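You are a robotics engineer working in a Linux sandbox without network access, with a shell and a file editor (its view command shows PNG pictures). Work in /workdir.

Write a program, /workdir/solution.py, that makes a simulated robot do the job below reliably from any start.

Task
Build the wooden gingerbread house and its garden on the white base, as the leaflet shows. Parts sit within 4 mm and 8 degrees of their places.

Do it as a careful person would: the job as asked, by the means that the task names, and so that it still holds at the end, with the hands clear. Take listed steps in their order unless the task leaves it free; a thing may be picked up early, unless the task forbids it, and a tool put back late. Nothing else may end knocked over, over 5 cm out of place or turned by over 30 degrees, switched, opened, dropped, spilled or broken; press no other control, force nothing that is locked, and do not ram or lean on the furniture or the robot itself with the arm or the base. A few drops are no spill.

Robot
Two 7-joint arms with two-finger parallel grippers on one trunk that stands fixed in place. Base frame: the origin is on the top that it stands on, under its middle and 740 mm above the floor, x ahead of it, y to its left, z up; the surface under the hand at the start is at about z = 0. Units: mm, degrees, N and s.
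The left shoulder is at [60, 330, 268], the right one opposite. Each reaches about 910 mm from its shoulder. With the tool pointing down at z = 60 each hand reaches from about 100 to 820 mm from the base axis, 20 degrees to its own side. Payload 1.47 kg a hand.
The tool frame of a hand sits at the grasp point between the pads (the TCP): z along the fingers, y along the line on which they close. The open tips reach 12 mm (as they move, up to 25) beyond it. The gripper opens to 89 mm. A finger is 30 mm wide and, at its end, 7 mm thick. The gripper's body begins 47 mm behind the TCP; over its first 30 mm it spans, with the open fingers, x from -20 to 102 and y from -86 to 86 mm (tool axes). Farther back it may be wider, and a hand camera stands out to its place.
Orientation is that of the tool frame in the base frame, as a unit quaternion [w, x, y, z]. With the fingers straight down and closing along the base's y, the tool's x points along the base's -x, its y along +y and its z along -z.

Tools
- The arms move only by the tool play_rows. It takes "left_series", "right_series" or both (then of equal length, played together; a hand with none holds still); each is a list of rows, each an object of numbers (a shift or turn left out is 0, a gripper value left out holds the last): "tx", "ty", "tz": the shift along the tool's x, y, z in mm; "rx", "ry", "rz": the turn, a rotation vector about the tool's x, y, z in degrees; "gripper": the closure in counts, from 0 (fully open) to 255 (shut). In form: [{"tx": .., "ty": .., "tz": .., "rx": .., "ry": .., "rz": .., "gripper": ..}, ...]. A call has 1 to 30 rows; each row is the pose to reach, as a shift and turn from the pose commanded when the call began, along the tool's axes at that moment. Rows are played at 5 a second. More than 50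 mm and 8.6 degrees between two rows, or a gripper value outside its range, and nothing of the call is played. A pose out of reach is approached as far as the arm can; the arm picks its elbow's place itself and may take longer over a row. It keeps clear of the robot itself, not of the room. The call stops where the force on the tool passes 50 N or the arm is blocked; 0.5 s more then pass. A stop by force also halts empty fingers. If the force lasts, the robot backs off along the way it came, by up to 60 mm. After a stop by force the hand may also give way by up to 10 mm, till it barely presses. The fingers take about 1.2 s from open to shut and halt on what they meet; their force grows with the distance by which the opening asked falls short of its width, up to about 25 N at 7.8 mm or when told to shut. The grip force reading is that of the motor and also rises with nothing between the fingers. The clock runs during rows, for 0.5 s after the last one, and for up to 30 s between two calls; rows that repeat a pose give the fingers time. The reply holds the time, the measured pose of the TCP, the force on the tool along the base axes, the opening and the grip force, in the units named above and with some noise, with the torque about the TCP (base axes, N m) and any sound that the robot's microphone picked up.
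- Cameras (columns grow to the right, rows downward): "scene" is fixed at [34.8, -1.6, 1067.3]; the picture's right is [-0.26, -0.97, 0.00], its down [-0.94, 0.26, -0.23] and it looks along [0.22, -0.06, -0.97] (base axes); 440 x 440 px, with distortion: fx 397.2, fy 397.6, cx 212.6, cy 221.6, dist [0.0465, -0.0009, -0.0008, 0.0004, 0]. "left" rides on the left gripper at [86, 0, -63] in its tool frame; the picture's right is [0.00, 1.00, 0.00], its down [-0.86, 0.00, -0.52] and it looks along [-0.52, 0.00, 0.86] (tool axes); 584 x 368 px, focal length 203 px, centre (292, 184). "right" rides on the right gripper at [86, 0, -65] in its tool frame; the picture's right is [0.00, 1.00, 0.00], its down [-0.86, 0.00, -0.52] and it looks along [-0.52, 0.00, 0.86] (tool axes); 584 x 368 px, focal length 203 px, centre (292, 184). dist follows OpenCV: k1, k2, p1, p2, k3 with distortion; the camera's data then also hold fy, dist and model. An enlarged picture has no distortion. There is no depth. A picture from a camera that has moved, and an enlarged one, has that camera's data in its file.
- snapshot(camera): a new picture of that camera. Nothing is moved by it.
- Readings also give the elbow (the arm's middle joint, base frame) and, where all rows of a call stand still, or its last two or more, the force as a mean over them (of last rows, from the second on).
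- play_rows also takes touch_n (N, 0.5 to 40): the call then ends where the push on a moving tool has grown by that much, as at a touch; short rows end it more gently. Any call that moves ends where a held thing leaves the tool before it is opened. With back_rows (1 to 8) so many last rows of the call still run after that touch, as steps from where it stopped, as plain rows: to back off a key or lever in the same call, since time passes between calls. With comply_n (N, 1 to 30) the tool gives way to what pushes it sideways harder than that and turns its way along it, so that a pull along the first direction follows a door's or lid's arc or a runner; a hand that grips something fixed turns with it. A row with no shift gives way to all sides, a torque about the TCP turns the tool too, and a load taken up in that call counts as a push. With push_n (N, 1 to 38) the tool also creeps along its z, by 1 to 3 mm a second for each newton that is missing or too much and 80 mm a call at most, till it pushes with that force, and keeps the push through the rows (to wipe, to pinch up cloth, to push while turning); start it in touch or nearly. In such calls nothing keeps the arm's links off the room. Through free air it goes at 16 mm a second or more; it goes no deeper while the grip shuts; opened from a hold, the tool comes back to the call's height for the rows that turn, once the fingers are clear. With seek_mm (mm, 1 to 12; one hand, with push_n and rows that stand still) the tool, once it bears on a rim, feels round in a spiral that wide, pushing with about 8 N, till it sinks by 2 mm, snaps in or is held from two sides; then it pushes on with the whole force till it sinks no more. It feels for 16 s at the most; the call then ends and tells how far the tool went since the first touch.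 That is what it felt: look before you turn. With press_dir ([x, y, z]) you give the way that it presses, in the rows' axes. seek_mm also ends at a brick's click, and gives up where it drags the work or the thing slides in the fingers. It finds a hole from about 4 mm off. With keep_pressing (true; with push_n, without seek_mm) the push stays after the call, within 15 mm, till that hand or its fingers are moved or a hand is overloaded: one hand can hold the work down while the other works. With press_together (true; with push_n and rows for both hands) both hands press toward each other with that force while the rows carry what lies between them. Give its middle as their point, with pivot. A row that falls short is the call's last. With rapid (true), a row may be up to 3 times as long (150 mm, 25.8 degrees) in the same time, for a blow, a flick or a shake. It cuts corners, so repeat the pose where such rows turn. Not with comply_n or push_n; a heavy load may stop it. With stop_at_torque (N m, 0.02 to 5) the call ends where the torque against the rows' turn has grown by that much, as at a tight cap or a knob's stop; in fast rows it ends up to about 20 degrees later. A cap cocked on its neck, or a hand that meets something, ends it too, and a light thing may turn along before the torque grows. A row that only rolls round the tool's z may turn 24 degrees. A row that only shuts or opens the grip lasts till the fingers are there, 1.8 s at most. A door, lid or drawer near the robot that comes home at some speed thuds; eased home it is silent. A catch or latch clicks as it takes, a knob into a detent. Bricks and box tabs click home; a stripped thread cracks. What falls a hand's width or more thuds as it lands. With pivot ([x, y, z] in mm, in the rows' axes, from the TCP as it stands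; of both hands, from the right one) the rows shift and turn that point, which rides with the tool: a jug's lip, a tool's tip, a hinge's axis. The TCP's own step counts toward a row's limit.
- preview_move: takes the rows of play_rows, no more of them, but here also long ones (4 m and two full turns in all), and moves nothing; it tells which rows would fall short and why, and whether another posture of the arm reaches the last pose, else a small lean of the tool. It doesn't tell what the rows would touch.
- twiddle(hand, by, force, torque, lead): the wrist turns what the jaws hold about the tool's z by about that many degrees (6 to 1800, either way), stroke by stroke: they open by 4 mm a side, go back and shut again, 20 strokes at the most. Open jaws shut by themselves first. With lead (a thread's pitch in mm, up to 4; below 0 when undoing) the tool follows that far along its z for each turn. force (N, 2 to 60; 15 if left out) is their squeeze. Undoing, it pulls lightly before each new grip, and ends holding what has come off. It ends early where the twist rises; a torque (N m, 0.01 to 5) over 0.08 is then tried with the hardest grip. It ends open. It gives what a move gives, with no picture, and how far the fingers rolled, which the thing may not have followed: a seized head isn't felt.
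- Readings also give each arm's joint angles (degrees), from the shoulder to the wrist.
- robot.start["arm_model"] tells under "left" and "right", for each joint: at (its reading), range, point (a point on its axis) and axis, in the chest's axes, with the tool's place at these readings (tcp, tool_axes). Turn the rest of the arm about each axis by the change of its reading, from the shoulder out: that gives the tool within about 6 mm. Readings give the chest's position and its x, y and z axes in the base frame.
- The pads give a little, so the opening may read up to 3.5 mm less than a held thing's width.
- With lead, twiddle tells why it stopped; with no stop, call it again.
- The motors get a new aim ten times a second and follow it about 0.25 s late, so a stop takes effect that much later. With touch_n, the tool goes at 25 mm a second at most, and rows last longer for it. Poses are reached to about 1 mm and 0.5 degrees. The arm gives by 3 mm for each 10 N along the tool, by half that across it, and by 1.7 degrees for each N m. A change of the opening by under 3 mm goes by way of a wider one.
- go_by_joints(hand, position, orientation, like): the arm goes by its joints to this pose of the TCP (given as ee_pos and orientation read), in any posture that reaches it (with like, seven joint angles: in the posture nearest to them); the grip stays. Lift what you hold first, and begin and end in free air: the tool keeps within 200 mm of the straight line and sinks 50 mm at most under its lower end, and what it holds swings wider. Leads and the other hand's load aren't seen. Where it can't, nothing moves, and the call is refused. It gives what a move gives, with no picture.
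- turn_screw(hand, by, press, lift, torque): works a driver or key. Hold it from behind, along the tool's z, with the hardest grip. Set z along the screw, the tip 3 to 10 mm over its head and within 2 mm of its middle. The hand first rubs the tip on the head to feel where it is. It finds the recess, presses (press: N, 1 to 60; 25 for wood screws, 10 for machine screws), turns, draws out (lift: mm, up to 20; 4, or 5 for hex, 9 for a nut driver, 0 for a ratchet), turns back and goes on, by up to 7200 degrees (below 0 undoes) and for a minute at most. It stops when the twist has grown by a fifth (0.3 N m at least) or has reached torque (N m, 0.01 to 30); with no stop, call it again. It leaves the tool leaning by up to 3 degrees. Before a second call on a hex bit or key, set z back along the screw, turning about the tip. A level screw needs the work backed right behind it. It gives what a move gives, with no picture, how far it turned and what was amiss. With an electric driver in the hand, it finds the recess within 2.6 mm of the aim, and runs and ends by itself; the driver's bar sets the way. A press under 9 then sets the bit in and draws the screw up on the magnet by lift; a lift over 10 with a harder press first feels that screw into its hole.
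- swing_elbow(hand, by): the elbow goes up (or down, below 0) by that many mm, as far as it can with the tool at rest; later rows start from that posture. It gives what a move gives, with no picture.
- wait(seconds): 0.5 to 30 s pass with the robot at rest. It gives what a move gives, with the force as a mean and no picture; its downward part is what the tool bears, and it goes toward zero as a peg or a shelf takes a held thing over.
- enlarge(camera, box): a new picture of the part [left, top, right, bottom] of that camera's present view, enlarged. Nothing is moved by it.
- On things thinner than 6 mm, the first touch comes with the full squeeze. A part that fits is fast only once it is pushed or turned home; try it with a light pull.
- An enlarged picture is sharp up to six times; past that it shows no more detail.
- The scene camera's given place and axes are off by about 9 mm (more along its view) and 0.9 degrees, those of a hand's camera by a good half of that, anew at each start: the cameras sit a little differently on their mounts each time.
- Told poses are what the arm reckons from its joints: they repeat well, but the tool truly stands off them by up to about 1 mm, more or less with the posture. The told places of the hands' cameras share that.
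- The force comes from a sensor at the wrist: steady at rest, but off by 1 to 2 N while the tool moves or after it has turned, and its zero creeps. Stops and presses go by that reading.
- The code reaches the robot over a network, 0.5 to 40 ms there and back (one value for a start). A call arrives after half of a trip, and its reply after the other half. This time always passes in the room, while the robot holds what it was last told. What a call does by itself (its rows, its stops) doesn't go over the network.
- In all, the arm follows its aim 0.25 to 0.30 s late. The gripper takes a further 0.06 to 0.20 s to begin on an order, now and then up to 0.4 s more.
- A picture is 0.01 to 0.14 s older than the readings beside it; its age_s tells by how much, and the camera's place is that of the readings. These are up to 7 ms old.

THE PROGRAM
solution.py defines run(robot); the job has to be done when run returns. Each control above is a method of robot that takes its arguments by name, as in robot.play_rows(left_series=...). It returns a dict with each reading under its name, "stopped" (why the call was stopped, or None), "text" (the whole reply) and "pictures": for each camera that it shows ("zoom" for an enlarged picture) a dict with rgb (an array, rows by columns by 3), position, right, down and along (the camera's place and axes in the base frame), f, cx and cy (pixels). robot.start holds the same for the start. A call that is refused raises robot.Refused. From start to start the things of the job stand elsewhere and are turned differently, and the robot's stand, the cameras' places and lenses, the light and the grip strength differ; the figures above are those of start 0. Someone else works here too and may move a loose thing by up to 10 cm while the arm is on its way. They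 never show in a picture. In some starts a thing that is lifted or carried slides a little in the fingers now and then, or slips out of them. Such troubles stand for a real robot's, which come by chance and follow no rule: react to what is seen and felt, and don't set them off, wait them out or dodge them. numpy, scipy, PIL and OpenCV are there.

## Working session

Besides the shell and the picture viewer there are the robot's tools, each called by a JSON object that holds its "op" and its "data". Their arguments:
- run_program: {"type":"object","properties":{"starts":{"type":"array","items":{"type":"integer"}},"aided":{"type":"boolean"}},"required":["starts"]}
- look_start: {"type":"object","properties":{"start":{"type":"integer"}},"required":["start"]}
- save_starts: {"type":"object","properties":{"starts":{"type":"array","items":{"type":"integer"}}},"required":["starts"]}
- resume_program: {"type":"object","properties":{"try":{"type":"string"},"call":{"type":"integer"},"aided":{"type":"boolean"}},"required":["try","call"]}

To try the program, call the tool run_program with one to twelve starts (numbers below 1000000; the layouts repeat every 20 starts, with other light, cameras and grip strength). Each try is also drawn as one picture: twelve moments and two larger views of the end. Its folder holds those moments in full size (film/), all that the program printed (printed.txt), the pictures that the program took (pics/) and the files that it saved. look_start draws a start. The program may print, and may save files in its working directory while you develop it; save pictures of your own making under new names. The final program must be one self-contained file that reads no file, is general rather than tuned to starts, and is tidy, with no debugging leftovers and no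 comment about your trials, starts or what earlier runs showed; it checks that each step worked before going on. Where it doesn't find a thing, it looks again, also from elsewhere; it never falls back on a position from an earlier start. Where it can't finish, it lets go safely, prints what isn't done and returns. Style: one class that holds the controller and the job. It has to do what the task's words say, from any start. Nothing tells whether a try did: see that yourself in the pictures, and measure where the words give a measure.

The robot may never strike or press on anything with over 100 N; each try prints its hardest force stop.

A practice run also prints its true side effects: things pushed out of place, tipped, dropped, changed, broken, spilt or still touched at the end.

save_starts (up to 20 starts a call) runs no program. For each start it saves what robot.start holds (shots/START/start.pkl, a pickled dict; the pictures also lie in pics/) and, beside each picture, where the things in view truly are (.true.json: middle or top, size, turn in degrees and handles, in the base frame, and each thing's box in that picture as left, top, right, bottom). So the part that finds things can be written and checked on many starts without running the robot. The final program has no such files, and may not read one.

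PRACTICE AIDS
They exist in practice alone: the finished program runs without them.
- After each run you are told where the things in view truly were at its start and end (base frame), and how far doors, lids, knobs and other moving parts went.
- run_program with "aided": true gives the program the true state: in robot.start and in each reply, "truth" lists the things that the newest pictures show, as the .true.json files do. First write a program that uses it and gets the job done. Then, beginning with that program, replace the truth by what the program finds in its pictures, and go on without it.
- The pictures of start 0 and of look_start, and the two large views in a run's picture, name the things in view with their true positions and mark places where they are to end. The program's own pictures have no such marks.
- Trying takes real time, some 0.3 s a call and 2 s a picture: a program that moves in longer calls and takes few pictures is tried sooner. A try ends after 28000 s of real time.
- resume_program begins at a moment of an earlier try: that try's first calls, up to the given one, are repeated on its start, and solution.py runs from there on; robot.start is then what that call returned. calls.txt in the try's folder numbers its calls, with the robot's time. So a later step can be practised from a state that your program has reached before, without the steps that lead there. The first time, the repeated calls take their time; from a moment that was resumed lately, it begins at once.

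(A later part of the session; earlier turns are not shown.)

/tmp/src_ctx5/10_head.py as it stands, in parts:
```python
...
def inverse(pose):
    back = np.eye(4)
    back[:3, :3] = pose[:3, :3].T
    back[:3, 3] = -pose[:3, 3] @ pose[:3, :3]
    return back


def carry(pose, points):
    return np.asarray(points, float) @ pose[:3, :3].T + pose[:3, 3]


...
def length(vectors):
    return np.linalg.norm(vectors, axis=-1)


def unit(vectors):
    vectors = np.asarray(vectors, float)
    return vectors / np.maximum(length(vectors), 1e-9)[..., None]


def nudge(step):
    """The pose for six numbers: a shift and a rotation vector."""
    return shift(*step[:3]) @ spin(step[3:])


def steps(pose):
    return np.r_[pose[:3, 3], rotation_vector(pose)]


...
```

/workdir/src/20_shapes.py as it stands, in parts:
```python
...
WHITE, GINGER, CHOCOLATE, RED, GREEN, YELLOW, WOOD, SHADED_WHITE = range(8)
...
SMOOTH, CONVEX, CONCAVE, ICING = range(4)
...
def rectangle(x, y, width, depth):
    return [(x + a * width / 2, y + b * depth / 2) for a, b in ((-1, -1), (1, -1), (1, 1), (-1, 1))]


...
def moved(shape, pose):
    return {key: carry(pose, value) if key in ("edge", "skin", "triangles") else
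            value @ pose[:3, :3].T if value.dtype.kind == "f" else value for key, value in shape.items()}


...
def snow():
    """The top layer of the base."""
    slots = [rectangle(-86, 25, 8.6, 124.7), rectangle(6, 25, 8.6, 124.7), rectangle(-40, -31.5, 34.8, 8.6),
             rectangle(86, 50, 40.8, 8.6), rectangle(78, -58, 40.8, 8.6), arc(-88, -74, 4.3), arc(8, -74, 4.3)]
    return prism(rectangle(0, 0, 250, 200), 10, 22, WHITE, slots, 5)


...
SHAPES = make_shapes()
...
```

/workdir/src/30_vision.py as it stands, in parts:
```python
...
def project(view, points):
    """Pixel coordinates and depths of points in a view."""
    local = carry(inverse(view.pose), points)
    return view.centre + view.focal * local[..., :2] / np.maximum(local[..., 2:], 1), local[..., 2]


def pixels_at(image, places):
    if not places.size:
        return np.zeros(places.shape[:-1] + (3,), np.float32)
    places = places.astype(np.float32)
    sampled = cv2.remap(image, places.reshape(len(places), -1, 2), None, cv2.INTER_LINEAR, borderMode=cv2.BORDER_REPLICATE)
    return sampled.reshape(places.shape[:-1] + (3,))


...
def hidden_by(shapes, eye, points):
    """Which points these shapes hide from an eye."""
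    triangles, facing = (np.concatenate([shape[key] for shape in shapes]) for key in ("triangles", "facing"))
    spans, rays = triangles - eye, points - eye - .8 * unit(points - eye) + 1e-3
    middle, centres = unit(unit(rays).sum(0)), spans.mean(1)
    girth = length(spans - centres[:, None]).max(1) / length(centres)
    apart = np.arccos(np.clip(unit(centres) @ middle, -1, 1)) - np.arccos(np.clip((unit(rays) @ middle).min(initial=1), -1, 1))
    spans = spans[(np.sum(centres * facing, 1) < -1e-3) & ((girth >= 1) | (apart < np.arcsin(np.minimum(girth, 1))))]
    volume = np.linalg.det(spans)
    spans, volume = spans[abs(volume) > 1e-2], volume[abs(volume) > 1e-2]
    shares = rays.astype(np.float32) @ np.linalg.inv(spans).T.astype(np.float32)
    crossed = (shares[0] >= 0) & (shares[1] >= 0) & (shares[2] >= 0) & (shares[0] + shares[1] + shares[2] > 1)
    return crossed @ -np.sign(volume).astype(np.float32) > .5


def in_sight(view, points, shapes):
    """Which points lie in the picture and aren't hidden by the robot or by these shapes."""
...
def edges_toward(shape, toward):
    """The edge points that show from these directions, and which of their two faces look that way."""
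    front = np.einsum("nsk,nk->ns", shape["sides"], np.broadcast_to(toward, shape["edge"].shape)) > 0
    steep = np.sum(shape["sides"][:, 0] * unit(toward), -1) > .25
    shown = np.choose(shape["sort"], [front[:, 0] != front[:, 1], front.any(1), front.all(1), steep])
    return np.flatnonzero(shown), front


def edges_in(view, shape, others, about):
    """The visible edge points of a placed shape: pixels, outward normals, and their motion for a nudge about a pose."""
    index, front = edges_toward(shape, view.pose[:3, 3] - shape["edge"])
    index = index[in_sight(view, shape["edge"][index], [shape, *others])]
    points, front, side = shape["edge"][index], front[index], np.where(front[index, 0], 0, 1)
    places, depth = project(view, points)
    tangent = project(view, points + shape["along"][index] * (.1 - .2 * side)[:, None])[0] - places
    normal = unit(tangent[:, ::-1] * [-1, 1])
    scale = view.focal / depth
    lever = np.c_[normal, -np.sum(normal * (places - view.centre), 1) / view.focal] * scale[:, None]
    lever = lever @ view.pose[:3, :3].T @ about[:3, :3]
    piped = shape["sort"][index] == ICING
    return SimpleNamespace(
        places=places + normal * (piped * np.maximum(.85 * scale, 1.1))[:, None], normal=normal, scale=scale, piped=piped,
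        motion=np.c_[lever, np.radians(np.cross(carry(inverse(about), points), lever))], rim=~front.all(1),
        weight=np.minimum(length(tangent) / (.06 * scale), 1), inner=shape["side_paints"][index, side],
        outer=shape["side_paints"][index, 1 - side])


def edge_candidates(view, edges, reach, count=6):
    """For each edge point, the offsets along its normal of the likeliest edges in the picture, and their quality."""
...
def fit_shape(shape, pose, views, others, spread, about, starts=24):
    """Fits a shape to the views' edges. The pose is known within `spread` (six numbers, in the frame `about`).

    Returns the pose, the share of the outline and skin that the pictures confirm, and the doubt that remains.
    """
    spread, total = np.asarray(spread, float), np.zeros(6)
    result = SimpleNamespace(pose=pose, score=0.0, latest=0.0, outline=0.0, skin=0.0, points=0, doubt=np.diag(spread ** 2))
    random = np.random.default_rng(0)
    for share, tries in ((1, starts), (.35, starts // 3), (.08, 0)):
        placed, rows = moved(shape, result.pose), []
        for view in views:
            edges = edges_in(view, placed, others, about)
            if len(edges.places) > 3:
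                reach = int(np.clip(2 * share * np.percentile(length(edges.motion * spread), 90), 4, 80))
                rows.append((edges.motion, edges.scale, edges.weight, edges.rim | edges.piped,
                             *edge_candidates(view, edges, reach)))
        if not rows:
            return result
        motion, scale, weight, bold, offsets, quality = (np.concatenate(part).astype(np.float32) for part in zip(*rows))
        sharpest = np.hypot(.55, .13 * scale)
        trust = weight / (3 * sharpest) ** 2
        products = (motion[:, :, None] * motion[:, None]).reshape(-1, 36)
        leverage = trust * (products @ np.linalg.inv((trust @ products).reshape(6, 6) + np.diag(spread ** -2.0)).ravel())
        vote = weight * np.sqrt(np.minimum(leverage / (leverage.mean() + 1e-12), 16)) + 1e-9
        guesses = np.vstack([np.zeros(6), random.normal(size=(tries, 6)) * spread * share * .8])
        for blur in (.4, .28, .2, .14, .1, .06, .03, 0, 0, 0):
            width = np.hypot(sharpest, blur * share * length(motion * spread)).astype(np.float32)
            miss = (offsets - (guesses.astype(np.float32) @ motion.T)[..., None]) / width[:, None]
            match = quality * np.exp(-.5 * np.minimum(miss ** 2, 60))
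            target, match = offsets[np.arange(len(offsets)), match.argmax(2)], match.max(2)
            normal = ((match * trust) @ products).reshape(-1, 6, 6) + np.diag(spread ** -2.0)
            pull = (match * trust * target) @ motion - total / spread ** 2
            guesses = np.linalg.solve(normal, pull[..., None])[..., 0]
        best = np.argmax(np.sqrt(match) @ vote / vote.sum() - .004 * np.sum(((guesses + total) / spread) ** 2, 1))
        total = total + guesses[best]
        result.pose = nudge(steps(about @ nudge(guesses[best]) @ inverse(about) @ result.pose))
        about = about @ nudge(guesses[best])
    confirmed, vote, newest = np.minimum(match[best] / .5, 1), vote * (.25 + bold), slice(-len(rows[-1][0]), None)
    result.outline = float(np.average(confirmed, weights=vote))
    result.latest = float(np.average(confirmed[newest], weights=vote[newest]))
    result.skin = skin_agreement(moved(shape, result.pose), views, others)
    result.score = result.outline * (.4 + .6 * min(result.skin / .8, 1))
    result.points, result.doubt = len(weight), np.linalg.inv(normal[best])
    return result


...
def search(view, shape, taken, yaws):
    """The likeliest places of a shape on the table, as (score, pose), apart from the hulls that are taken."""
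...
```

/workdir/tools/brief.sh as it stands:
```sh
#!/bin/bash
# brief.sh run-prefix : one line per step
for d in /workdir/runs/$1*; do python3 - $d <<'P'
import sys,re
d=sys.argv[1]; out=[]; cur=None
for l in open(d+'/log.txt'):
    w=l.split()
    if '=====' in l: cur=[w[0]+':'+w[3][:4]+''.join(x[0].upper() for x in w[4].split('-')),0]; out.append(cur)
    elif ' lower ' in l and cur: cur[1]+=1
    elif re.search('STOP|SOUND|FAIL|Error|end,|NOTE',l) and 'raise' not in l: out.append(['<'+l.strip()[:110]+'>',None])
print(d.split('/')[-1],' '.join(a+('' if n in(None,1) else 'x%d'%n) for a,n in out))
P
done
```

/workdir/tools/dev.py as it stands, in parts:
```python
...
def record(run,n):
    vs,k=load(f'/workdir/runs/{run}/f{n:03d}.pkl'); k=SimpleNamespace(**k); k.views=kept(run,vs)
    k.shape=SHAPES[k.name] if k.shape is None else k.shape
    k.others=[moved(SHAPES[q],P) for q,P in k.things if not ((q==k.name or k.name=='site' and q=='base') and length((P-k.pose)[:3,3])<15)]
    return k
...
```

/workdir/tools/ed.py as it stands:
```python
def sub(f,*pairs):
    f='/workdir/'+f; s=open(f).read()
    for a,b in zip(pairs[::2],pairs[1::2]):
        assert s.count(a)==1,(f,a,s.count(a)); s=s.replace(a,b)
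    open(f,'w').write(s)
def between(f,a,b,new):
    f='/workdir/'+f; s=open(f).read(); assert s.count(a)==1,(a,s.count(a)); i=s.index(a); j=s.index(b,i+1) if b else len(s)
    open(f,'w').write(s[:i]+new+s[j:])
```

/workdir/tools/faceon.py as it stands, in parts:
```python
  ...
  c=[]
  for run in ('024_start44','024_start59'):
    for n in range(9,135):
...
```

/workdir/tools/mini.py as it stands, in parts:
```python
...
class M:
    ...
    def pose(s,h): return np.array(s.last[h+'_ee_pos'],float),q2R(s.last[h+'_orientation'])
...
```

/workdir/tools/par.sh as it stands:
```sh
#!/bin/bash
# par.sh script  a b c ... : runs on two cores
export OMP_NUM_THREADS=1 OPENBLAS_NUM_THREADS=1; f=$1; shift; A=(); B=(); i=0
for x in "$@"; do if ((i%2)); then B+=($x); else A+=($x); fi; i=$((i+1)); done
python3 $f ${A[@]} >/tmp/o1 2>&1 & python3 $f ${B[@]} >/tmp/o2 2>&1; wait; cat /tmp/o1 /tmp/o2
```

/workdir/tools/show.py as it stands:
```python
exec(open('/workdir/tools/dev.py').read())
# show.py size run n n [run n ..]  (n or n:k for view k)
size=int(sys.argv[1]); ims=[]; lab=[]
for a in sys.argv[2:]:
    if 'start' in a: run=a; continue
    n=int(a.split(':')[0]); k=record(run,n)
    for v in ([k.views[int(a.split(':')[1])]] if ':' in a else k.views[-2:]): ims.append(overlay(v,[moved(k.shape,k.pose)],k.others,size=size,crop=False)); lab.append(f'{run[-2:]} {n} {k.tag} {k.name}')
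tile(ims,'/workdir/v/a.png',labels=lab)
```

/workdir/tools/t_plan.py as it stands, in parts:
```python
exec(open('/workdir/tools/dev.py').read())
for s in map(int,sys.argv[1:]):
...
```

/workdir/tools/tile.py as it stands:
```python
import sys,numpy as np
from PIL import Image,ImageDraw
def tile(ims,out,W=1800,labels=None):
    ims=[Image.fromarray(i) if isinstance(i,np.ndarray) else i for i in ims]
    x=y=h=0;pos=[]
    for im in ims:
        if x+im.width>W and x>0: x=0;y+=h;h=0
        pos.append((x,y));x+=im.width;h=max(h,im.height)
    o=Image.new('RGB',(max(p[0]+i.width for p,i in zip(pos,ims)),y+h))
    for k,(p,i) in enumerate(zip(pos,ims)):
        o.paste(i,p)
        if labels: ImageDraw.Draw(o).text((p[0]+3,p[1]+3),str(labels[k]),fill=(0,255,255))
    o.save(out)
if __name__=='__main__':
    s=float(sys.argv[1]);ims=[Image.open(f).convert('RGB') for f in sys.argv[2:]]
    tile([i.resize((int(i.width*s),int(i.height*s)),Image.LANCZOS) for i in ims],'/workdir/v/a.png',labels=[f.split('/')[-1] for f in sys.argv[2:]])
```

```bash
cd /workdir; tools/brief.sh 027_start30; grep -E " cal | base \[" runs/027_start22/log.txt | head -6; grep -A12 "FAIL the ridge slipped" runs/027_start29/log.txt | cut -c1-150;  grep -B12 -A1 "FAIL the candy post isn" runs/027_start41/log.txt | cut -c1-150; grep "NOTE find" runs/027_start41/log.txt | head -3
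```

```text
027_start30 56:sideWx3 95:sideW 133:gablW 171:gablW 209:doorLx2 247:roofP 285:roofP 321:ridgR 362:chimR 399:treeBx4 447:treeT 484:candP 521:candP 559:figuLx9 <637 807s end, real 1187 s>
31 20s base [0.81]
34 32s #1 cal base 0.82(0.82 0.98) n515 
37 35s #2 cal base 0.87(0.87 0.98) n534 
40 39s #3 cal base 0.82(0.82 0.97) n543 
43 43s #4 cal base 0.85(0.85 0.96) n530 
43 43s cal left 4 [0.60 0.57 10.66 -0.26 -0.00 -0.00 -8.10 -0.90 0.13 -0.06 -0.00 -0.13] 2.01
344 453s FAIL the ridge slipped out of the fingers
344 453s save fail
344 453s save step
357 470s #91 look ridge 0.46(0.46 0.84) n552 [-0.36 4.93 -4.44 -0.30 -10.81 0.37]
357 470s NOTE find ridge 0.56 0.46 [480.47 -17.60 -9.10 -7.78 -12.57 0.95]
357 470s #92 look ridge 0.00(0.00 0.00) n0 [0.00 0.00 0.00 0.00 0.00 -0.00]
357 470s NOTE find ridge 0.32 0.00 [61.38 257.81 3.35 3.80 1.86 -102.50]
363 478s #93 look ridge 0.07(0.07 1.00) n576 [-3.13 4.35 1.02 1.87 0.17 6.94]
363 478s NOTE find ridge 0.21 0.07 [198.03 216.39 0.68 -0.79 -0.84 19.46]
376 492s #94 look ridge 0.15(0.15 0.99) n576 [-1.28 0.29 1.85 -2.75 -3.35 1.13]
376 492s NOTE find ridge 0.28 0.15 [71.53 138.09 14.11 -4.12 -3.98 118.65]
376 492s #95 look ridge 0.00(0.00 0.00) n0 [-0.00 -0.00 -0.00 0.00 0.00 -0.00]
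376 492s NOTE find ridge 0.24 0.00 [24.70 35.21 8.61 0.90 3.39 97.86]
641 823s placed ridge [-0.14 0.27 0.23 0.36 -0.15 0.20]
641 823s #179 site site 0.71(0.73 0.76) n3283 [-0.02 -0.01 0.08 -0.01 -0.05 0.04]
641 823s #180 look candy post 0.59(0.69 0.60) n123 [-0.00 -0.02 -0.24 0.31 -0.22 0.00]
641 823s placed candy post [0.11 0.14 -0.24 0.31 -0.22 0.00]
641 823s #181 site site 0.72(0.73 0.77) n3248 [-0.00 -0.00 0.02 -0.00 0.00 0.00]
641 823s #182 look candy post 0.47(0.58 0.56) n156 [0.04 0.13 -1.42 0.15 0.39 0.00]
641 823s placed candy post [-0.17 0.21 -1.42 0.15 0.39 0.00]
641 823s NOTE doubt candy post 0.47 [1.42 0.43]
650 837s #183 site site 0.69(0.69 0.80) n3495 [-0.47 0.28 0.43 0.30 0.01 -0.04]
650 837s #184 look candy post 0.41(0.46 0.65) n300 [0.69 0.04 0.89 0.91 -0.73 -0.01]
650 837s placed candy post [1.07 0.51 0.89 0.91 -0.73 -0.01]
650 837s NOTE doubt candy post 0.41 [1.13 1.18]
650 837s FAIL the candy post isn't in its place
650 837s save fail
665 856s NOTE find candy post 0.75 0.29 [243.85 -147.25 7.21 63.49 -61.37 -71.80]
671 863s NOTE find candy post 0.69 0.39 [207.86 -150.67 11.20 -0.12 -0.87 0.06]
686 881s NOTE find candy post 0.67 0.41 [207.75 -150.27 10.51 1.00 -0.62 -57.33]
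```

```bash
cd /workdir; grep -E " cal right" runs/027_start22/log.txt | head -2; grep -B3 -m1 "FAIL the ridge isn" runs/027_start29/log.txt | cut -c1-150; grep -E "=====|lower|hold |grasp|placed" runs/027_start30/log.txt | awk '/=====/{p=($4=="figure"||$5=="base"||$1==56)} p' | cut -c1-130 | head -42;  python3 tools/show.py 440 027_start41 184 027_start29 91 $(grep -B1 -m1 "FAIL the ridge isn" runs/027_start29/log.txt | head -1 | cut -d' ' -f3 | tr -d '#') 027_start30 $(grep -A2 "===== figure" runs/027_start30/log.txt | tail -1 | cut -d' ' -f3 | tr -d '#')
```

```text
47 51s cal right 1 [0.01 2.10 -7.91 -0.25 0.17 0.10 1.72 1.14 -0.13 -0.01 -0.04 -0.20] 1.32
93 98s cal right 1 [0.00 2.19 -8.14 -0.21 0.13 0.08 1.77 0.79 -0.13 -0.01 -0.03 -0.24] 1.36
466 603s NOTE find ridge 0.45 0.49 [476.10 -15.48 10.76 35.65 11.29 174.57]
466 603s ===== ridge left 76.70 [5.65 0.00 51.07 178.46 0.00 -23.49]
474 616s #109 look ridge 0.38(0.38 0.80) n513 [0.61 0.62 9.03 -0.08 0.22 -0.19]
474 616s FAIL the ridge isn't where it was
56 61s ===== side wall right 78.21 [0.00 0.00 87.38 180.00 0.00 0.00]
73 110s grasp [-0.15 -0.03 0.07 -0.20 -0.04 -0.04] F[-0.3, 0.1, 0.1] M[-0.01, 0.09, -0.01] w8.0
77 113s hold [-0.08 0.10 0.03 0.08 -0.20 -0.21]
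82 118s hold [-0.17 0.11 0.06 -0.04 -0.25 -0.28]
87 123s lower [0.22 -0.39 9.89 0.06 -0.22 0.13] F[0.3, 0.0, -0.4] M[0.0, 0.05, -0.02] w8.0
88 126s lower [0.61 -0.43 1.79 0.06 -0.22 0.13] F[-0.2, -0.3, 0.6] M[-0.02, 0.01, -0.01] w8.0
89 127s lower [0.51 -0.42 1.79 0.06 -0.22 0.13] F[-0.4, -0.5, 0.1] M[0.02, -0.04, -0.02] w8.0
95 133s placed side wall [-0.42 -0.15 -0.47 0.15 0.18 0.02]
399 511s ===== tree base left 37.56 [0.00 0.00 67.38 180.00 0.00 0.00]
416 532s grasp [0.14 0.28 0.18 -0.03 0.10 0.08] F[0.2, 0.1, 0.2] M[0.0, 0.03, 0.01] w8.0
420 535s hold [0.11 0.41 0.41 -0.02 -0.71 -0.08]
425 540s hold [-0.05 0.32 0.02 -0.24 -0.16 -0.14]
430 545s lower [0.31 -0.43 10.80 -0.00 -0.05 -0.05] F[-0.4, 0.1, 0.3] M[-0.03, 0.02, 0.0] w8.0
431 546s lower [0.20 -0.52 10.60 -0.00 -0.05 -0.05] F[-0.3, 0.1, 0.5] M[0.0, 0.03, -0.01] w8.0
436 552s lower [1.57 -1.01 11.50 -0.00 -0.05 0.06] F[-0.4, 0.3, 0.7] M[-0.02, 0.01, 0.0] w8.0
441 558s lower [-0.71 -0.28 -0.51 -0.01 -0.17 -0.05] F[-0.2, 0.0, 0.8] M[0.0, -0.02, 0.0] w8.0
447 564s placed tree base [-1.11 -0.42 -0.83 -0.04 -0.03 0.45]
559 710s ===== figure left 37.38 [0.00 0.00 80.38 180.00 0.00 0.00]
575 730s grasp [-0.21 -0.09 -0.23 0.27 0.15 0.13] F[0.3, -0.2, -0.2] M[0.03, -0.09, -0.01] w8.0
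579 733s hold [0.02 -0.19 -0.61 0.30 -0.61 0.01]
585 740s hold [-0.09 0.04 -0.06 0.42 -0.55 -0.02]
590 745s lower [-0.80 -0.70 9.88 -0.05 0.33 -0.11] F[-0.3, 0.3, 0.2] M[0.07, -0.02, 0.01] w8.0
591 747s lower [-0.80 -0.80 9.68 -0.05 0.33 -0.11] F[-0.1, 0.3, 0.2] M[0.02, 0.01, 0.0] w8.0
598 754s lower [-0.06 -0.60 9.38 0.16 -0.13 0.00] F[-0.3, 0.2, 0.6] M[0.04, 0.03, 0.01] w8.0
599 755s lower [-0.06 -0.60 9.38 0.16 -0.13 0.00] F[-0.3, 0.4, 0.6] M[0.04, 0.04, -0.02] w8.0
606 762s lower [0.24 -0.74 9.98 -0.41 0.11 -0.00] F[-0.3, 0.2, 0.6] M[0.05, 0.01, 0.0] w8.0
607 764s lower [0.13 -0.99 9.88 -0.52 0.12 0.00] F[-0.2, 0.2, 0.5] M[0.0, 0.03, 0.0] w8.0
614 770s lower [-1.28 -0.42 9.48 0.15 -0.25 0.01] F[0.0, 0.6, 0.3] M[0.04, 0.0, 0.0] w8.0
615 772s lower [-1.36 -0.62 9.38 0.16 -0.13 0.00] F[-0.3, 0.3, 0.5] M[0.03, 0.02, -0.01] w8.0
622 781s lower [-1.29 0.41 -1.42 0.06 0.21 0.00] F[0.0, -0.1, 0.7] M[0.0, 0.01, 0.01] w8.0
628 786s placed figure [-1.08 -0.01 -0.24 -0.22 0.55 0.23]
634 795s placed figure [0.12 0.13 0.19 -0.07 -0.47 0.02]
634 795s placed tree top [-0.06 -0.05 -1.63 0.31 0.20 -0.54]
634 795s placed roof panel [0.69 0.39 0.14 -0.08 0.31 -0.14]
634 795s placed roof panel [0.63 0.08 0.23 0.17 0.45 -0.11]
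634 795s placed ridge [0.23 -0.06 0.05 0.10 -0.24 -0.05]
634 795s placed candy post [-0.07 -0.03 -0.00 -0.89 -0.07 0.02]
634 795s placed candy post [0.30 -0.20 -0.64 -0.14 0.03 -0.07]
634 795s placed chimney [-0.13 -0.49 0.31 0.32 0.62 0.57]
```

View /workdir/v/a.png

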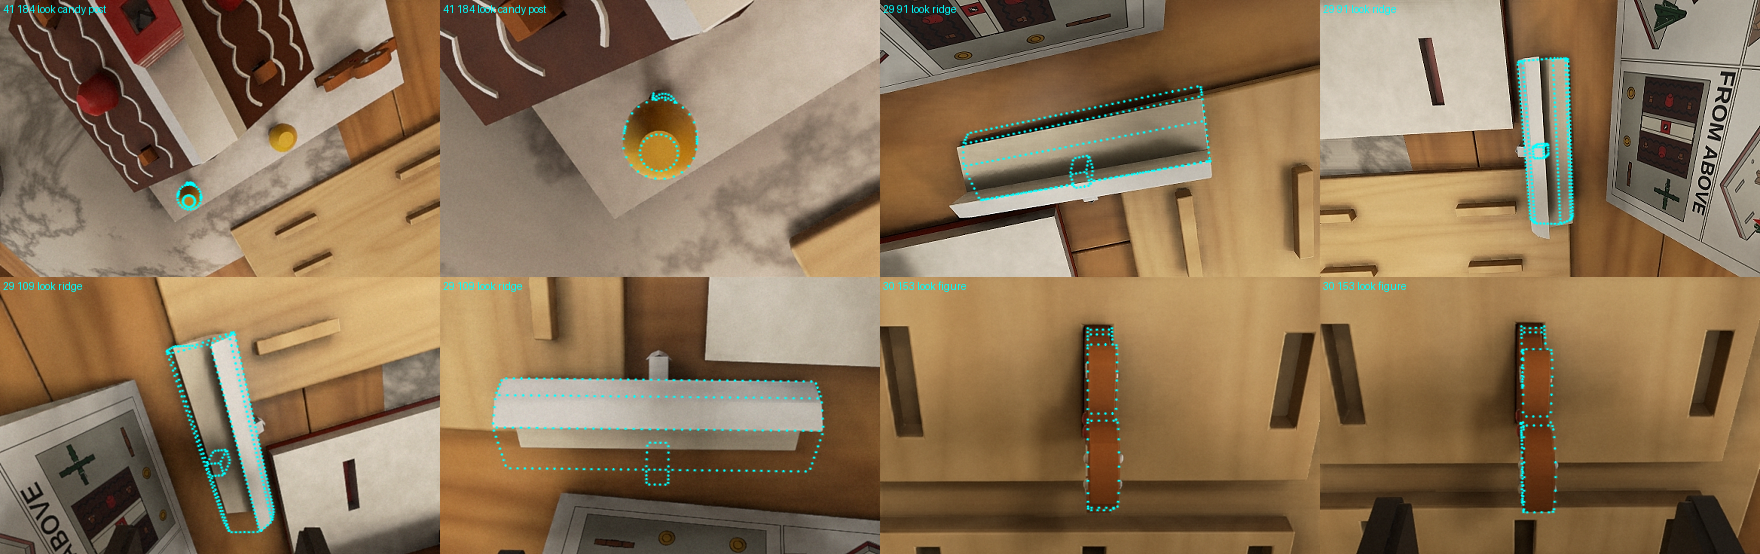

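```bash
cd /workdir; python3 - <<'E'
exec(open('tools/ed.py').read())
sub('src/30_vision.py',
'''        motion=np.c_[lever, np.radians(np.cross(carry(inverse(about), points), lever))], rim=~front.all(1),
''','''        motion=np.c_[lever, np.radians(np.cross(carry(inverse(about), points), lever)), scale * (rim | piped)], rim=rim,
''','''    piped = shape["sort"][index] == ICING
''','''    piped, rim = shape["sort"][index] == ICING, ~front.all(1)
''',
'''    Returns the pose, the share''','''    A seventh unknown lets the whole outline swell a little, so that a thin part's distance isn't judged by its thickness.
    Returns the pose, the share''',
'np.asarray(spread, float), np.zeros(6)','np.r_[spread, SWELL], np.zeros(7)',
'np.diag(spread ** 2))','np.diag(spread[:6] ** 2))','.reshape(-1, 36)','.reshape(-1, 49)','.reshape(6, 6)','.reshape(7, 7)',
'np.zeros(6), random.normal(size=(tries, 6))','np.zeros(7), random.normal(size=(tries, 7))','.reshape(-1, 6, 6)','.reshape(-1, 7, 7)',
'''        total = total + guesses[best]
        result.pose = nudge(steps(about @ nudge(guesses[best]) @ inverse(about) @ result.pose))
        about = about @ nudge(guesses[best])
''','''        total[:6] += guesses[best, :6]
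        result.pose = nudge(steps(about @ nudge(guesses[best, :6]) @ inverse(about) @ result.pose))
        about = about @ nudge(guesses[best, :6])
''','np.linalg.inv(normal[best])','np.linalg.inv(normal[best])[:6, :6]',
'SURE = ','SWELL = .15\nSURE = ')
E
cat > /tmp/t.py <<'E'
exec(open('/workdir/tools/dev.py').read())
for run in sys.argv[1:]:
    L=[l.split() for l in open(f'runs/{run}/log.txt')]; seen=set()
    for i,l in enumerate(L):
        if l[2]=='=====' and l[3] in('tree','figure','side','door'):
            j=next(j for j in range(i,len(L)) if L[j][2]=='placed'); low=[x for x in L[i:j] if x[2]=='lower'][-1]
            k=record(run,int(L[i+2][2][1:])); p=record(run,int(L[j-1][2][1:])); o=[]
            for SWELL in (.001,.15):
                o+=[steps(inverse(k.pose)@fit_shape(k.shape,k.pose,k.views,k.others,(1,)*6,k.about).pose)[[0,2]],steps(inverse(p.prior)@fit_shape(p.shape,p.prior,p.views,p.others,(1,1,4,2,2,2),p.about).pose)[[0,2]]]
            f=steps(inverse(k.pose)@fit_shape(k.shape,k.pose,k.views[:1],k.others,(2,.3,1,.3,1,.3),k.about).pose)[[0,2]]
            print(k.name[:9].ljust(9),'home',*low[3:6],'| stereo',o[0],o[2],'face',f,'| placed',o[1],o[3])
E
tools/par.sh /tmp/t.py 027_start30 027_start41; python3 - <<'E'
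exec(open('/workdir/tools/dev.py').read())
for run,n in (('027_start41',184),('024_start44',109),('024_start59',119),('024_start41',115)):
    k=record(run,n); v=k.views[-1]; sh=moved(k.shape,k.pose); i=(sh['paint']==YELLOW)&(np.sum(unit(v.pose[:3,3]-sh['skin'])*sh['outward'],1)>.1)
    c=pixels_at(v.image,project(v,sh['skin'][i])[0])*v.balance; h=cv2.cvtColor(c[None].astype(np.float32),cv2.COLOR_RGB2HSV)[0]
    e=edges_in(v,sh,k.others,np.eye(4)); o,q=edge_candidates(v,e,6); m=e.rim&(e.inner==YELLOW)
    print(np.percentile(h,[5,50,95],axis=0).T.ravel(),'rim off mm',np.percentile(o[m,0]/e.scale[m],[10,50,90]),'q',np.percentile(q[m,0],[10,50,90]))
E
```

```text
side wall home [0.51 -0.42 1.79 | stereo [0.01 0.01] [-0.03  0.42] face [-0.13  0.28] | placed [-0.41 -0.47] [-0.09 -0.2 ]
side wall home [0.08 0.26 -0.18 | stereo [-0.01  0.  ] [-0.12 -0.01] face [-0.07  0.19] | placed [ 0.09 -0.43] [-0.33  0.97]
door      home [0.01 -0.34 -0.44 | stereo [-0.01 -0.  ] [0.02 0.21] face [ 0.05 -0.28] | placed [ 0.45 -0.71] [ 0.46 -0.65]
tree base home [-0.71 -0.28 -0.51 | stereo [-0. -0.] [0.07 0.25] face [0.04 0.12] | placed [-1.11 -0.83] [-0.96 -0.41]
tree top  home [0.11 -0.79 -2.73 | stereo [-0.01  0.02] [0.02 0.21] face [0.07 0.04] | placed [ 0.35 -0.63] [ 0.37 -0.65]
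figure    home [-1.29 0.41 -1.42 | stereo [ 0.   -0.01] [-0.02  0.06] face [0.05 0.03] | placed [-1.08 -0.23] [-1.02 -0.09]
side wall home [-0.19 -0.00 -0.59 | stereo [-0.21 -0.12] [0.01 0.12] face [0.2  0.07] | placed [-0.98 -1.28] [-0.39 -0.7 ]
side wall home [-0.18 0.18 -0.20 | stereo [-0.07 -0.05] [0.01 0.34] face [-0.09  0.23] | placed [0.71 0.54] [0.69 0.52]
door      home [-0.42 -0.89 -0.17 | stereo [-0.02 -0.  ] [0.07 0.22] face [ 0.01 -0.18] | placed [-0.18 -0.75] [-0.18 -0.7 ]
tree base home [-0.03 -0.19 -0.07 | stereo [0.03 0.04] [0.03 0.05] face [ 0.05 -0.06] | placed [ 0.16 -1.25] [-0.14 -1.1 ]
tree top  home [-0.02 -0.11 -0.09 | stereo [0.01 0.01] [0.04 0.47] face [-0.07 -0.05] | placed [-0.08 -0.35] [-0.14 -0.42]
figure    home [-1.26 -0.62 -2.99 | stereo [0.01 0.02] [0.09 0.29] face [0.1  0.18] | placed [-0.84 -0.83] [-0.87 -1.51]
[ 31.18  39.42  46.63   0.52   0.72   0.92  72.68 150.63 199.71] rim off mm [-0.01  0.13  0.5 ] q [0.23 0.53 0.93]
[ 30.58  38.17  42.8    0.44   0.85   0.9   84.26 113.38 172.99] rim off mm [-0.63 -0.04  0.2 ] q [0.34 0.76 0.97]
[ 32.52  39.31  45.56   0.42   0.84   0.9  116.47 129.91 198.34] rim off mm [-0.55 -0.02  0.42] q [0.69 0.86 0.96]
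[ 35.27  37.98  44.2    0.75   0.86   0.94 128.78 140.97 190.83] rim off mm [-0.04  0.02  0.66] q [0.51 0.81 0.91]
```

```bash
cd /workdir; for r in 027_start41 024_start44 024_start59; do grep -E "=====|lower|placed" runs/$r/log.txt | awk '/=====/{p=($4=="figure")} p' | cut -c1-50 | head -6 | tr '\n' '|'; echo; done; python3 - <<'E'
exec(open('/workdir/tools/dev.py').read())
S={'wallA':rectangle(-86, 25, 8.6, 124.7),'wallB': rectangle(6, 25, 8.6, 124.7),'door': rectangle(-40, -31.5, 34.8, 8.6),'tree':rectangle(86, 50, 40.8, 8.6),'fig': rectangle(78, -58, 40.8, 8.6)}
K=[record(r,n) for r in('027_start41','027_start30','027_start29') for n in range(1,7)]
for nm,R in S.items():
    R=np.array(R); out=[]
    for a,b in zip(R,np.roll(R,-1,0)):
        sh=snow(); e=sh['edge']; m=(e[:,2]>21.9)&(length(e[:,:2]-a)+length(e[:,:2]-b)<length(a-b)+.01)
        sh.update({q:sh[q][m] for q in("edge", "along", "sides", "side_paints", "sort")}); r=[]
        for k in K:
            v=k.views[0]; ed=edges_in(v,moved(sh,k.pose),[],np.eye(4))
            if len(ed.places): o,q=edge_candidates(v,ed,5); r.append(np.median(o[:,0]/ed.scale*np.sign(ed.motion[:,:3]@k.pose[:3,:2]@(R.mean(0)-(a+b)/2))))
        out.append('%.2f±%.2f'%(np.median(r),np.std(r)))
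    print(nm,'inward: -y,+x,+y,-x',out)
E
```

```text
578 745s ===== figure left 32.47 [0.00 0.00 80.38 |611 784s lower [0.43 -0.02 9.09 -0.12 -0.20 -0.11]|612 786s lower [0.53 -0.32 9.09 -0.12 -0.20 -0.11]|619 793s lower [2.53 -0.87 8.99 0.00 -0.20 0.46] F|620 794s lower [2.63 -1.17 8.99 0.00 -0.20 0.46] F|627 802s lower [-1.13 -0.83 7.70 -0.12 -0.09 -0.11|
489 636s ===== figure right 14.64 [0.00 0.00 80.38|516 672s lower [0.17 -0.31 -0.37 -0.14 -0.02 -0.03|522 678s placed figure [-0.61 -0.60 -0.62 0.06 0.6|
520 675s ===== figure left 14.82 [0.00 0.00 80.38 |547 708s lower [-0.37 0.52 -0.63 0.07 -0.05 -0.05]|553 714s placed figure [-0.45 0.15 -0.20 -0.08 0.2|
wallA inward: -y,+x,+y,-x ['0.27±0.22', '0.08±0.07', '0.21±0.38', '0.26±0.17']
wallB inward: -y,+x,+y,-x ['0.21±1.05', '0.15±0.19', '0.25±0.50', '0.20±0.18']
door inward: -y,+x,+y,-x ['0.32±0.78', '0.13±0.50', '0.18±0.69', '0.23±0.96']
tree inward: -y,+x,+y,-x ['0.06±115.40', '0.27±0.92', '0.24±0.67', '0.09±1.19']
fig inward: -y,+x,+y,-x ['0.21±0.95', '0.20±0.61', '0.05±0.14', '0.09±113.93']
```

```bash
cd /workdir; awk '/=====/{p=($4=="figure")} p' runs/027_start41/log.txt | grep -v save | head -32 | cut -c1-118; python3 tools/show.py 580 027_start41 $(awk '/=====/{p=($4=="figure")} p' runs/027_start41/log.txt | grep -m1 "site site" | cut -d' ' -f3 | tr -d '#')
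```

```text
578 745s ===== figure left 32.47 [0.00 0.00 80.38 180.00 0.00 0.00]
585 754s #154 look figure 0.54(0.54 0.94) n272 [-0.39 -0.88 -1.30 0.01 1.26 -0.71]
588 756s #155 look figure 0.52(0.52 0.94) n395 [0.04 0.14 0.20 0.09 0.01 0.40]
591 759s settle [0.01 -0.12 0.06 -0.01 0.06 -0.09]
594 765s grasp [0.26 0.24 0.46 -0.09 0.14 -0.17] F[0.1, 0.1, 0.4] M[-0.04, 0.0, 0.01] w8.0
598 769s #156 held figure 0.53(0.56 0.73) n85 [-0.14 0.27 -0.03 -0.22 -0.10 0.04]
598 769s #157 held figure 0.77(0.81 0.74) n88 [-2.70 0.22 0.58 -0.27 2.45 0.01]
598 769s #158 held figure 0.66(0.70 0.72) n86 [-0.19 0.35 -3.99 -0.20 0.45 0.06]
598 769s hold [-3.20 0.16 0.65 -0.26 2.45 0.02]
606 778s #159 held figure 0.67(0.67 0.86) n135 [-0.04 0.31 0.00 -0.27 0.03 -0.11]
606 778s #160 held figure 0.81(0.81 0.88) n140 [-2.08 0.23 1.47 -0.32 1.28 -0.27]
606 778s #161 held figure 0.81(0.81 0.89) n139 [0.07 -0.10 -1.36 -0.12 -0.88 -0.22]
606 778s hold [-2.93 0.06 2.24 -0.39 1.57 -0.21]
607 778s #162 site site 0.78(0.78 0.80) n313 [-0.13 -0.61 -0.36 -0.06 -0.13 -0.23]
609 781s settle [0.03 0.23 -0.20 -0.12 0.20 0.11]
611 784s lower [0.43 -0.02 9.09 -0.12 -0.20 -0.11] F[-0.1, 0.2, 0.4] M[-0.01, -0.02, 0.0] w8.0
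612 786s lower [0.53 -0.32 9.09 -0.12 -0.20 -0.11] F[0.0, -0.1, 0.5] M[0.05, 0.0, 0.0] w8.0
614 787s #163 held figure 0.45(0.46 0.76) n81 [0.04 -0.06 -0.11 -0.32 -0.00 0.18]
614 787s #164 held figure 0.64(0.65 0.78) n68 [0.02 0.10 -0.14 0.19 -0.01 0.06]
617 790s settle [-0.78 -0.58 0.42 0.34 -0.49 0.11]
619 793s lower [2.53 -0.87 8.99 0.00 -0.20 0.46] F[-0.2, -0.2, 1.0] M[0.05, -0.02, 0.0] w8.0
620 794s lower [2.63 -1.17 8.99 0.00 -0.20 0.46] F[-0.1, 0.2, 1.0] M[0.03, -0.01, 0.01] w8.0
622 795s #165 held figure 0.45(0.45 0.81) n78 [-0.06 0.25 0.44 0.12 -0.01 0.28]
622 795s #166 held figure 0.64(0.64 0.91) n81 [0.01 0.14 -0.15 0.30 0.00 0.04]
625 798s settle [0.41 -0.38 -0.01 -0.12 -0.37 0.11]
627 802s lower [-1.13 -0.83 7.70 -0.12 -0.09 -0.11] F[-0.2, 0.1, -0.4] M[0.0, 0.04, 0.0] w8.0
628 804s lower [-1.26 -0.62 -2.99 -0.24 0.14 -0.11] F[-1.1, -0.1, 0.6] M[-0.05, 0.03, -0.01] w8.0
634 810s #167 site site 0.64(0.64 0.86) n1380 [0.12 -0.03 -0.15 -0.11 0.01 0.05]
634 810s #168 look figure 0.65(0.65 0.89) n264 [-0.36 -0.09 -0.84 -0.00 0.70 0.04]
634 810s placed figure [-0.85 -0.09 -0.84 -0.00 0.70 0.04]
641 823s #169 site site 0.71(0.73 0.75) n3134 [0.58 0.39 0.01 -0.40 0.09 0.09]
641 823s #170 look figure 0.65(0.69 0.72) n269 [-0.36 -0.11 -0.40 0.13 -0.19 -0.25]
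```

View /workdir/v/a.png

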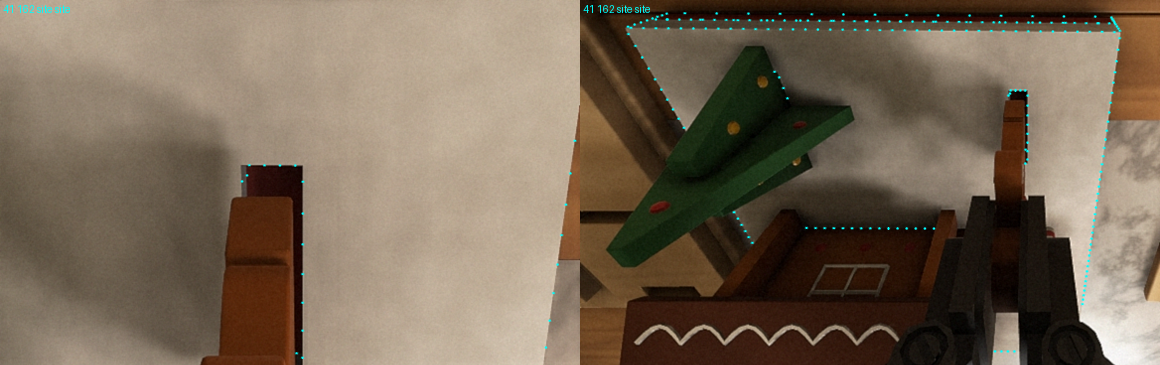

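```bash
cd /workdir; cat > tools/refine.py <<'E'
exec(open('/workdir/tools/dev.py').read())
for kind in sys.argv[1:]:
    kind=kind.replace('_',' '); S=SHAPES[kind]
    V=np.unique(S['triangles'].reshape(-1,3)[:,[0,2]].round(3),axis=0); V=V[V[:,0]>=0]; V=V[np.argsort(V[:,1],kind='stable')]
    E=np.c_[abs(S['edge'][:,0]),S['edge'][:,2]]; W=np.zeros((len(E),len(V)))
    for i,(e,a) in enumerate(zip(E,S['along'])):
        if S['sort'][i]==ICING: continue
        d=V-e
        if abs(a[1])>.9: W[i,length(d).argmin()]=1; continue
        a=a[[0,2]]*[np.sign(S['edge'][i,0]),1]; t=np.where(abs(d@[a[1],-a[0]])<.01,d@a,np.nan); p,n=np.where(t>0,t,np.inf),np.where(t<0,-t,np.inf)
        w=1/np.array([p.min(),n.min()]); 
        if w.sum()>0: W[i,p.argmin()]+=w[0]/w.sum(); W[i,n.argmin()]+=w[1]/w.sum()
    rec=[]
    for f in sorted(glob.glob('runs/02[7-9]*/log.txt')+glob.glob('runs/03*/log.txt')):
        L=[l.split() for l in open(f)]
        rec+=[record(f.split('/')[1],int(L[i+2][2][1:])) for i,l in enumerate(L) if l[2]=='=====' and ' '.join(l[3:]).startswith(kind) and L[i+2][2][0]=='#']
    rows=[];n=2*len(V)
    for r,k in enumerate(rec):
        for v in k.views:
            sh=moved(S,k.pose); idx,_=edges_toward(sh,v.pose[:3,3]-sh['edge']); idx=idx[in_sight(v,sh['edge'][idx],[sh,*k.others])]
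            e=edges_in(v,sh,k.others,k.pose); o,q=edge_candidates(v,e,int(2*e.scale.max())+2)
            A=np.zeros((len(idx),n+7*len(rec))); A[:,0:n:2]=W[idx]*(e.motion[:,0]*np.sign(S['edge'][idx,0]))[:,None]; A[:,1:n:2]=W[idx]*e.motion[:,2:3]; A[:,n+7*r:n+7*r+7]=e.motion
            rows.append((A/e.scale[:,None],o/e.scale[:,None],q*e.weight[:,None]))
    A,O,Q=map(np.concatenate,zip(*rows)); x=np.zeros(A.shape[1]); pr=np.r_[np.full(n,.7),np.tile([1,1,1,1,1,1,.1],len(rec))]**-2.
    for w in (.8,.6,.5,.4,.3,.25,.2,.2):
        m=Q*np.exp(-.5*((O-(A@x)[:,None])/w)**2); t=O[np.arange(len(O)),m.argmax(1)]; m=m.max(1)/.3**2
        H=A.T@(A*m[:,None])+np.diag(pr); x=np.linalg.solve(H,A.T@(m*t))
    D=x[:n].reshape(-1,2); print(kind,len(rec),' '.join('(%.1f,%.1f)%+.1f%+.1f'%(*v,*d) for v,d in zip(V,D) if abs(d).max()>.2))
E
tools/par.sh tools/refine.py figure tree_base tree_top door side_wall gable_wall; python3 - <<'E'
import glob,re,numpy as np
X=[];Y=[]
for f in glob.glob('/workdir/runs/02[3-7]*/log.txt'):
    L=open(f).read().split('\n')
    for a,b in zip(L,L[1:]):
        if ' settle ' in a and ' grasp ' in b:
            g=lambda s: np.array(re.search(r'\[(.*?)\]',s).group(1).split(),float); X.append(g(a)); Y.append(g(b))
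X,Y=np.array(X),np.array(Y); C=X-np.clip(X/2,-.2,.2); print(len(X),'rms with settle',np.sqrt((Y**2).mean(0)).round(2),'without',np.sqrt(((Y+C)**2).mean(0)).round(2),'miss',np.sqrt((X**2).mean(0)).round(2))
E
python3 tools/show.py 900 027_start41 155:0 155:2
```

```text
figure 2 (20.0,15.0)+0.0+0.2 (18.5,15.2)+0.4-0.6 (18.2,21.0)+0.1-0.3 (11.3,37.3)+0.3+0.1 (26.6,47.4)-0.4+0.2 (27.1,49.8)+0.4-0.1 (26.6,52.1)+0.2+0.0 (25.2,54.2)+0.7+0.3 (23.2,55.5)-0.2-0.2 (9.3,56.0)-0.1+0.3 (6.9,58.7)-0.1+0.5 (9.6,61.3)-0.5+0.4 (11.4,64.6)-0.6+0.2 (12.0,68.4)-0.3-0.0 (11.4,72.1)-0.5-0.2 (9.8,75.5)+0.2-0.0 (7.1,78.2)-0.4-0.3
tree top 2 (4.6,26.7)-0.3-0.5 (2.0,82.0)-0.2+0.8
side wall 6 (39.4,46.1)+0.1-0.3 (50.6,87.8)-0.4+0.0
tree base 2 (20.0,12.3)+0.0+0.7 (6.6,66.0)-0.5-0.4 (12.4,66.0)+0.1-0.3
door 3 (14.7,54.5)+0.2-0.5 (8.5,60.7)-0.4+0.0 (4.4,62.4)+0.4-0.2
gable wall 6 (41.4,4.0)+0.3+0.0 (41.4,35.0)-0.1-0.4 (65.0,70.0)+0.0+0.3 (43.0,88.4)-0.4+0.5 (48.6,95.1)-0.1+0.3 (49.6,101.2)+0.1+0.5 (39.1,103.0)+0.3+0.3 (45.0,105.0)+0.0+0.2 (0.0,124.5)+0.6+0.1
147 rms with settle [0.3  0.28 0.35 0.15 0.14 0.14] without [0.28 0.26 0.3  0.15 0.14 0.14] miss [0.33 0.3  0.3  0.12 0.13 0.14]
```

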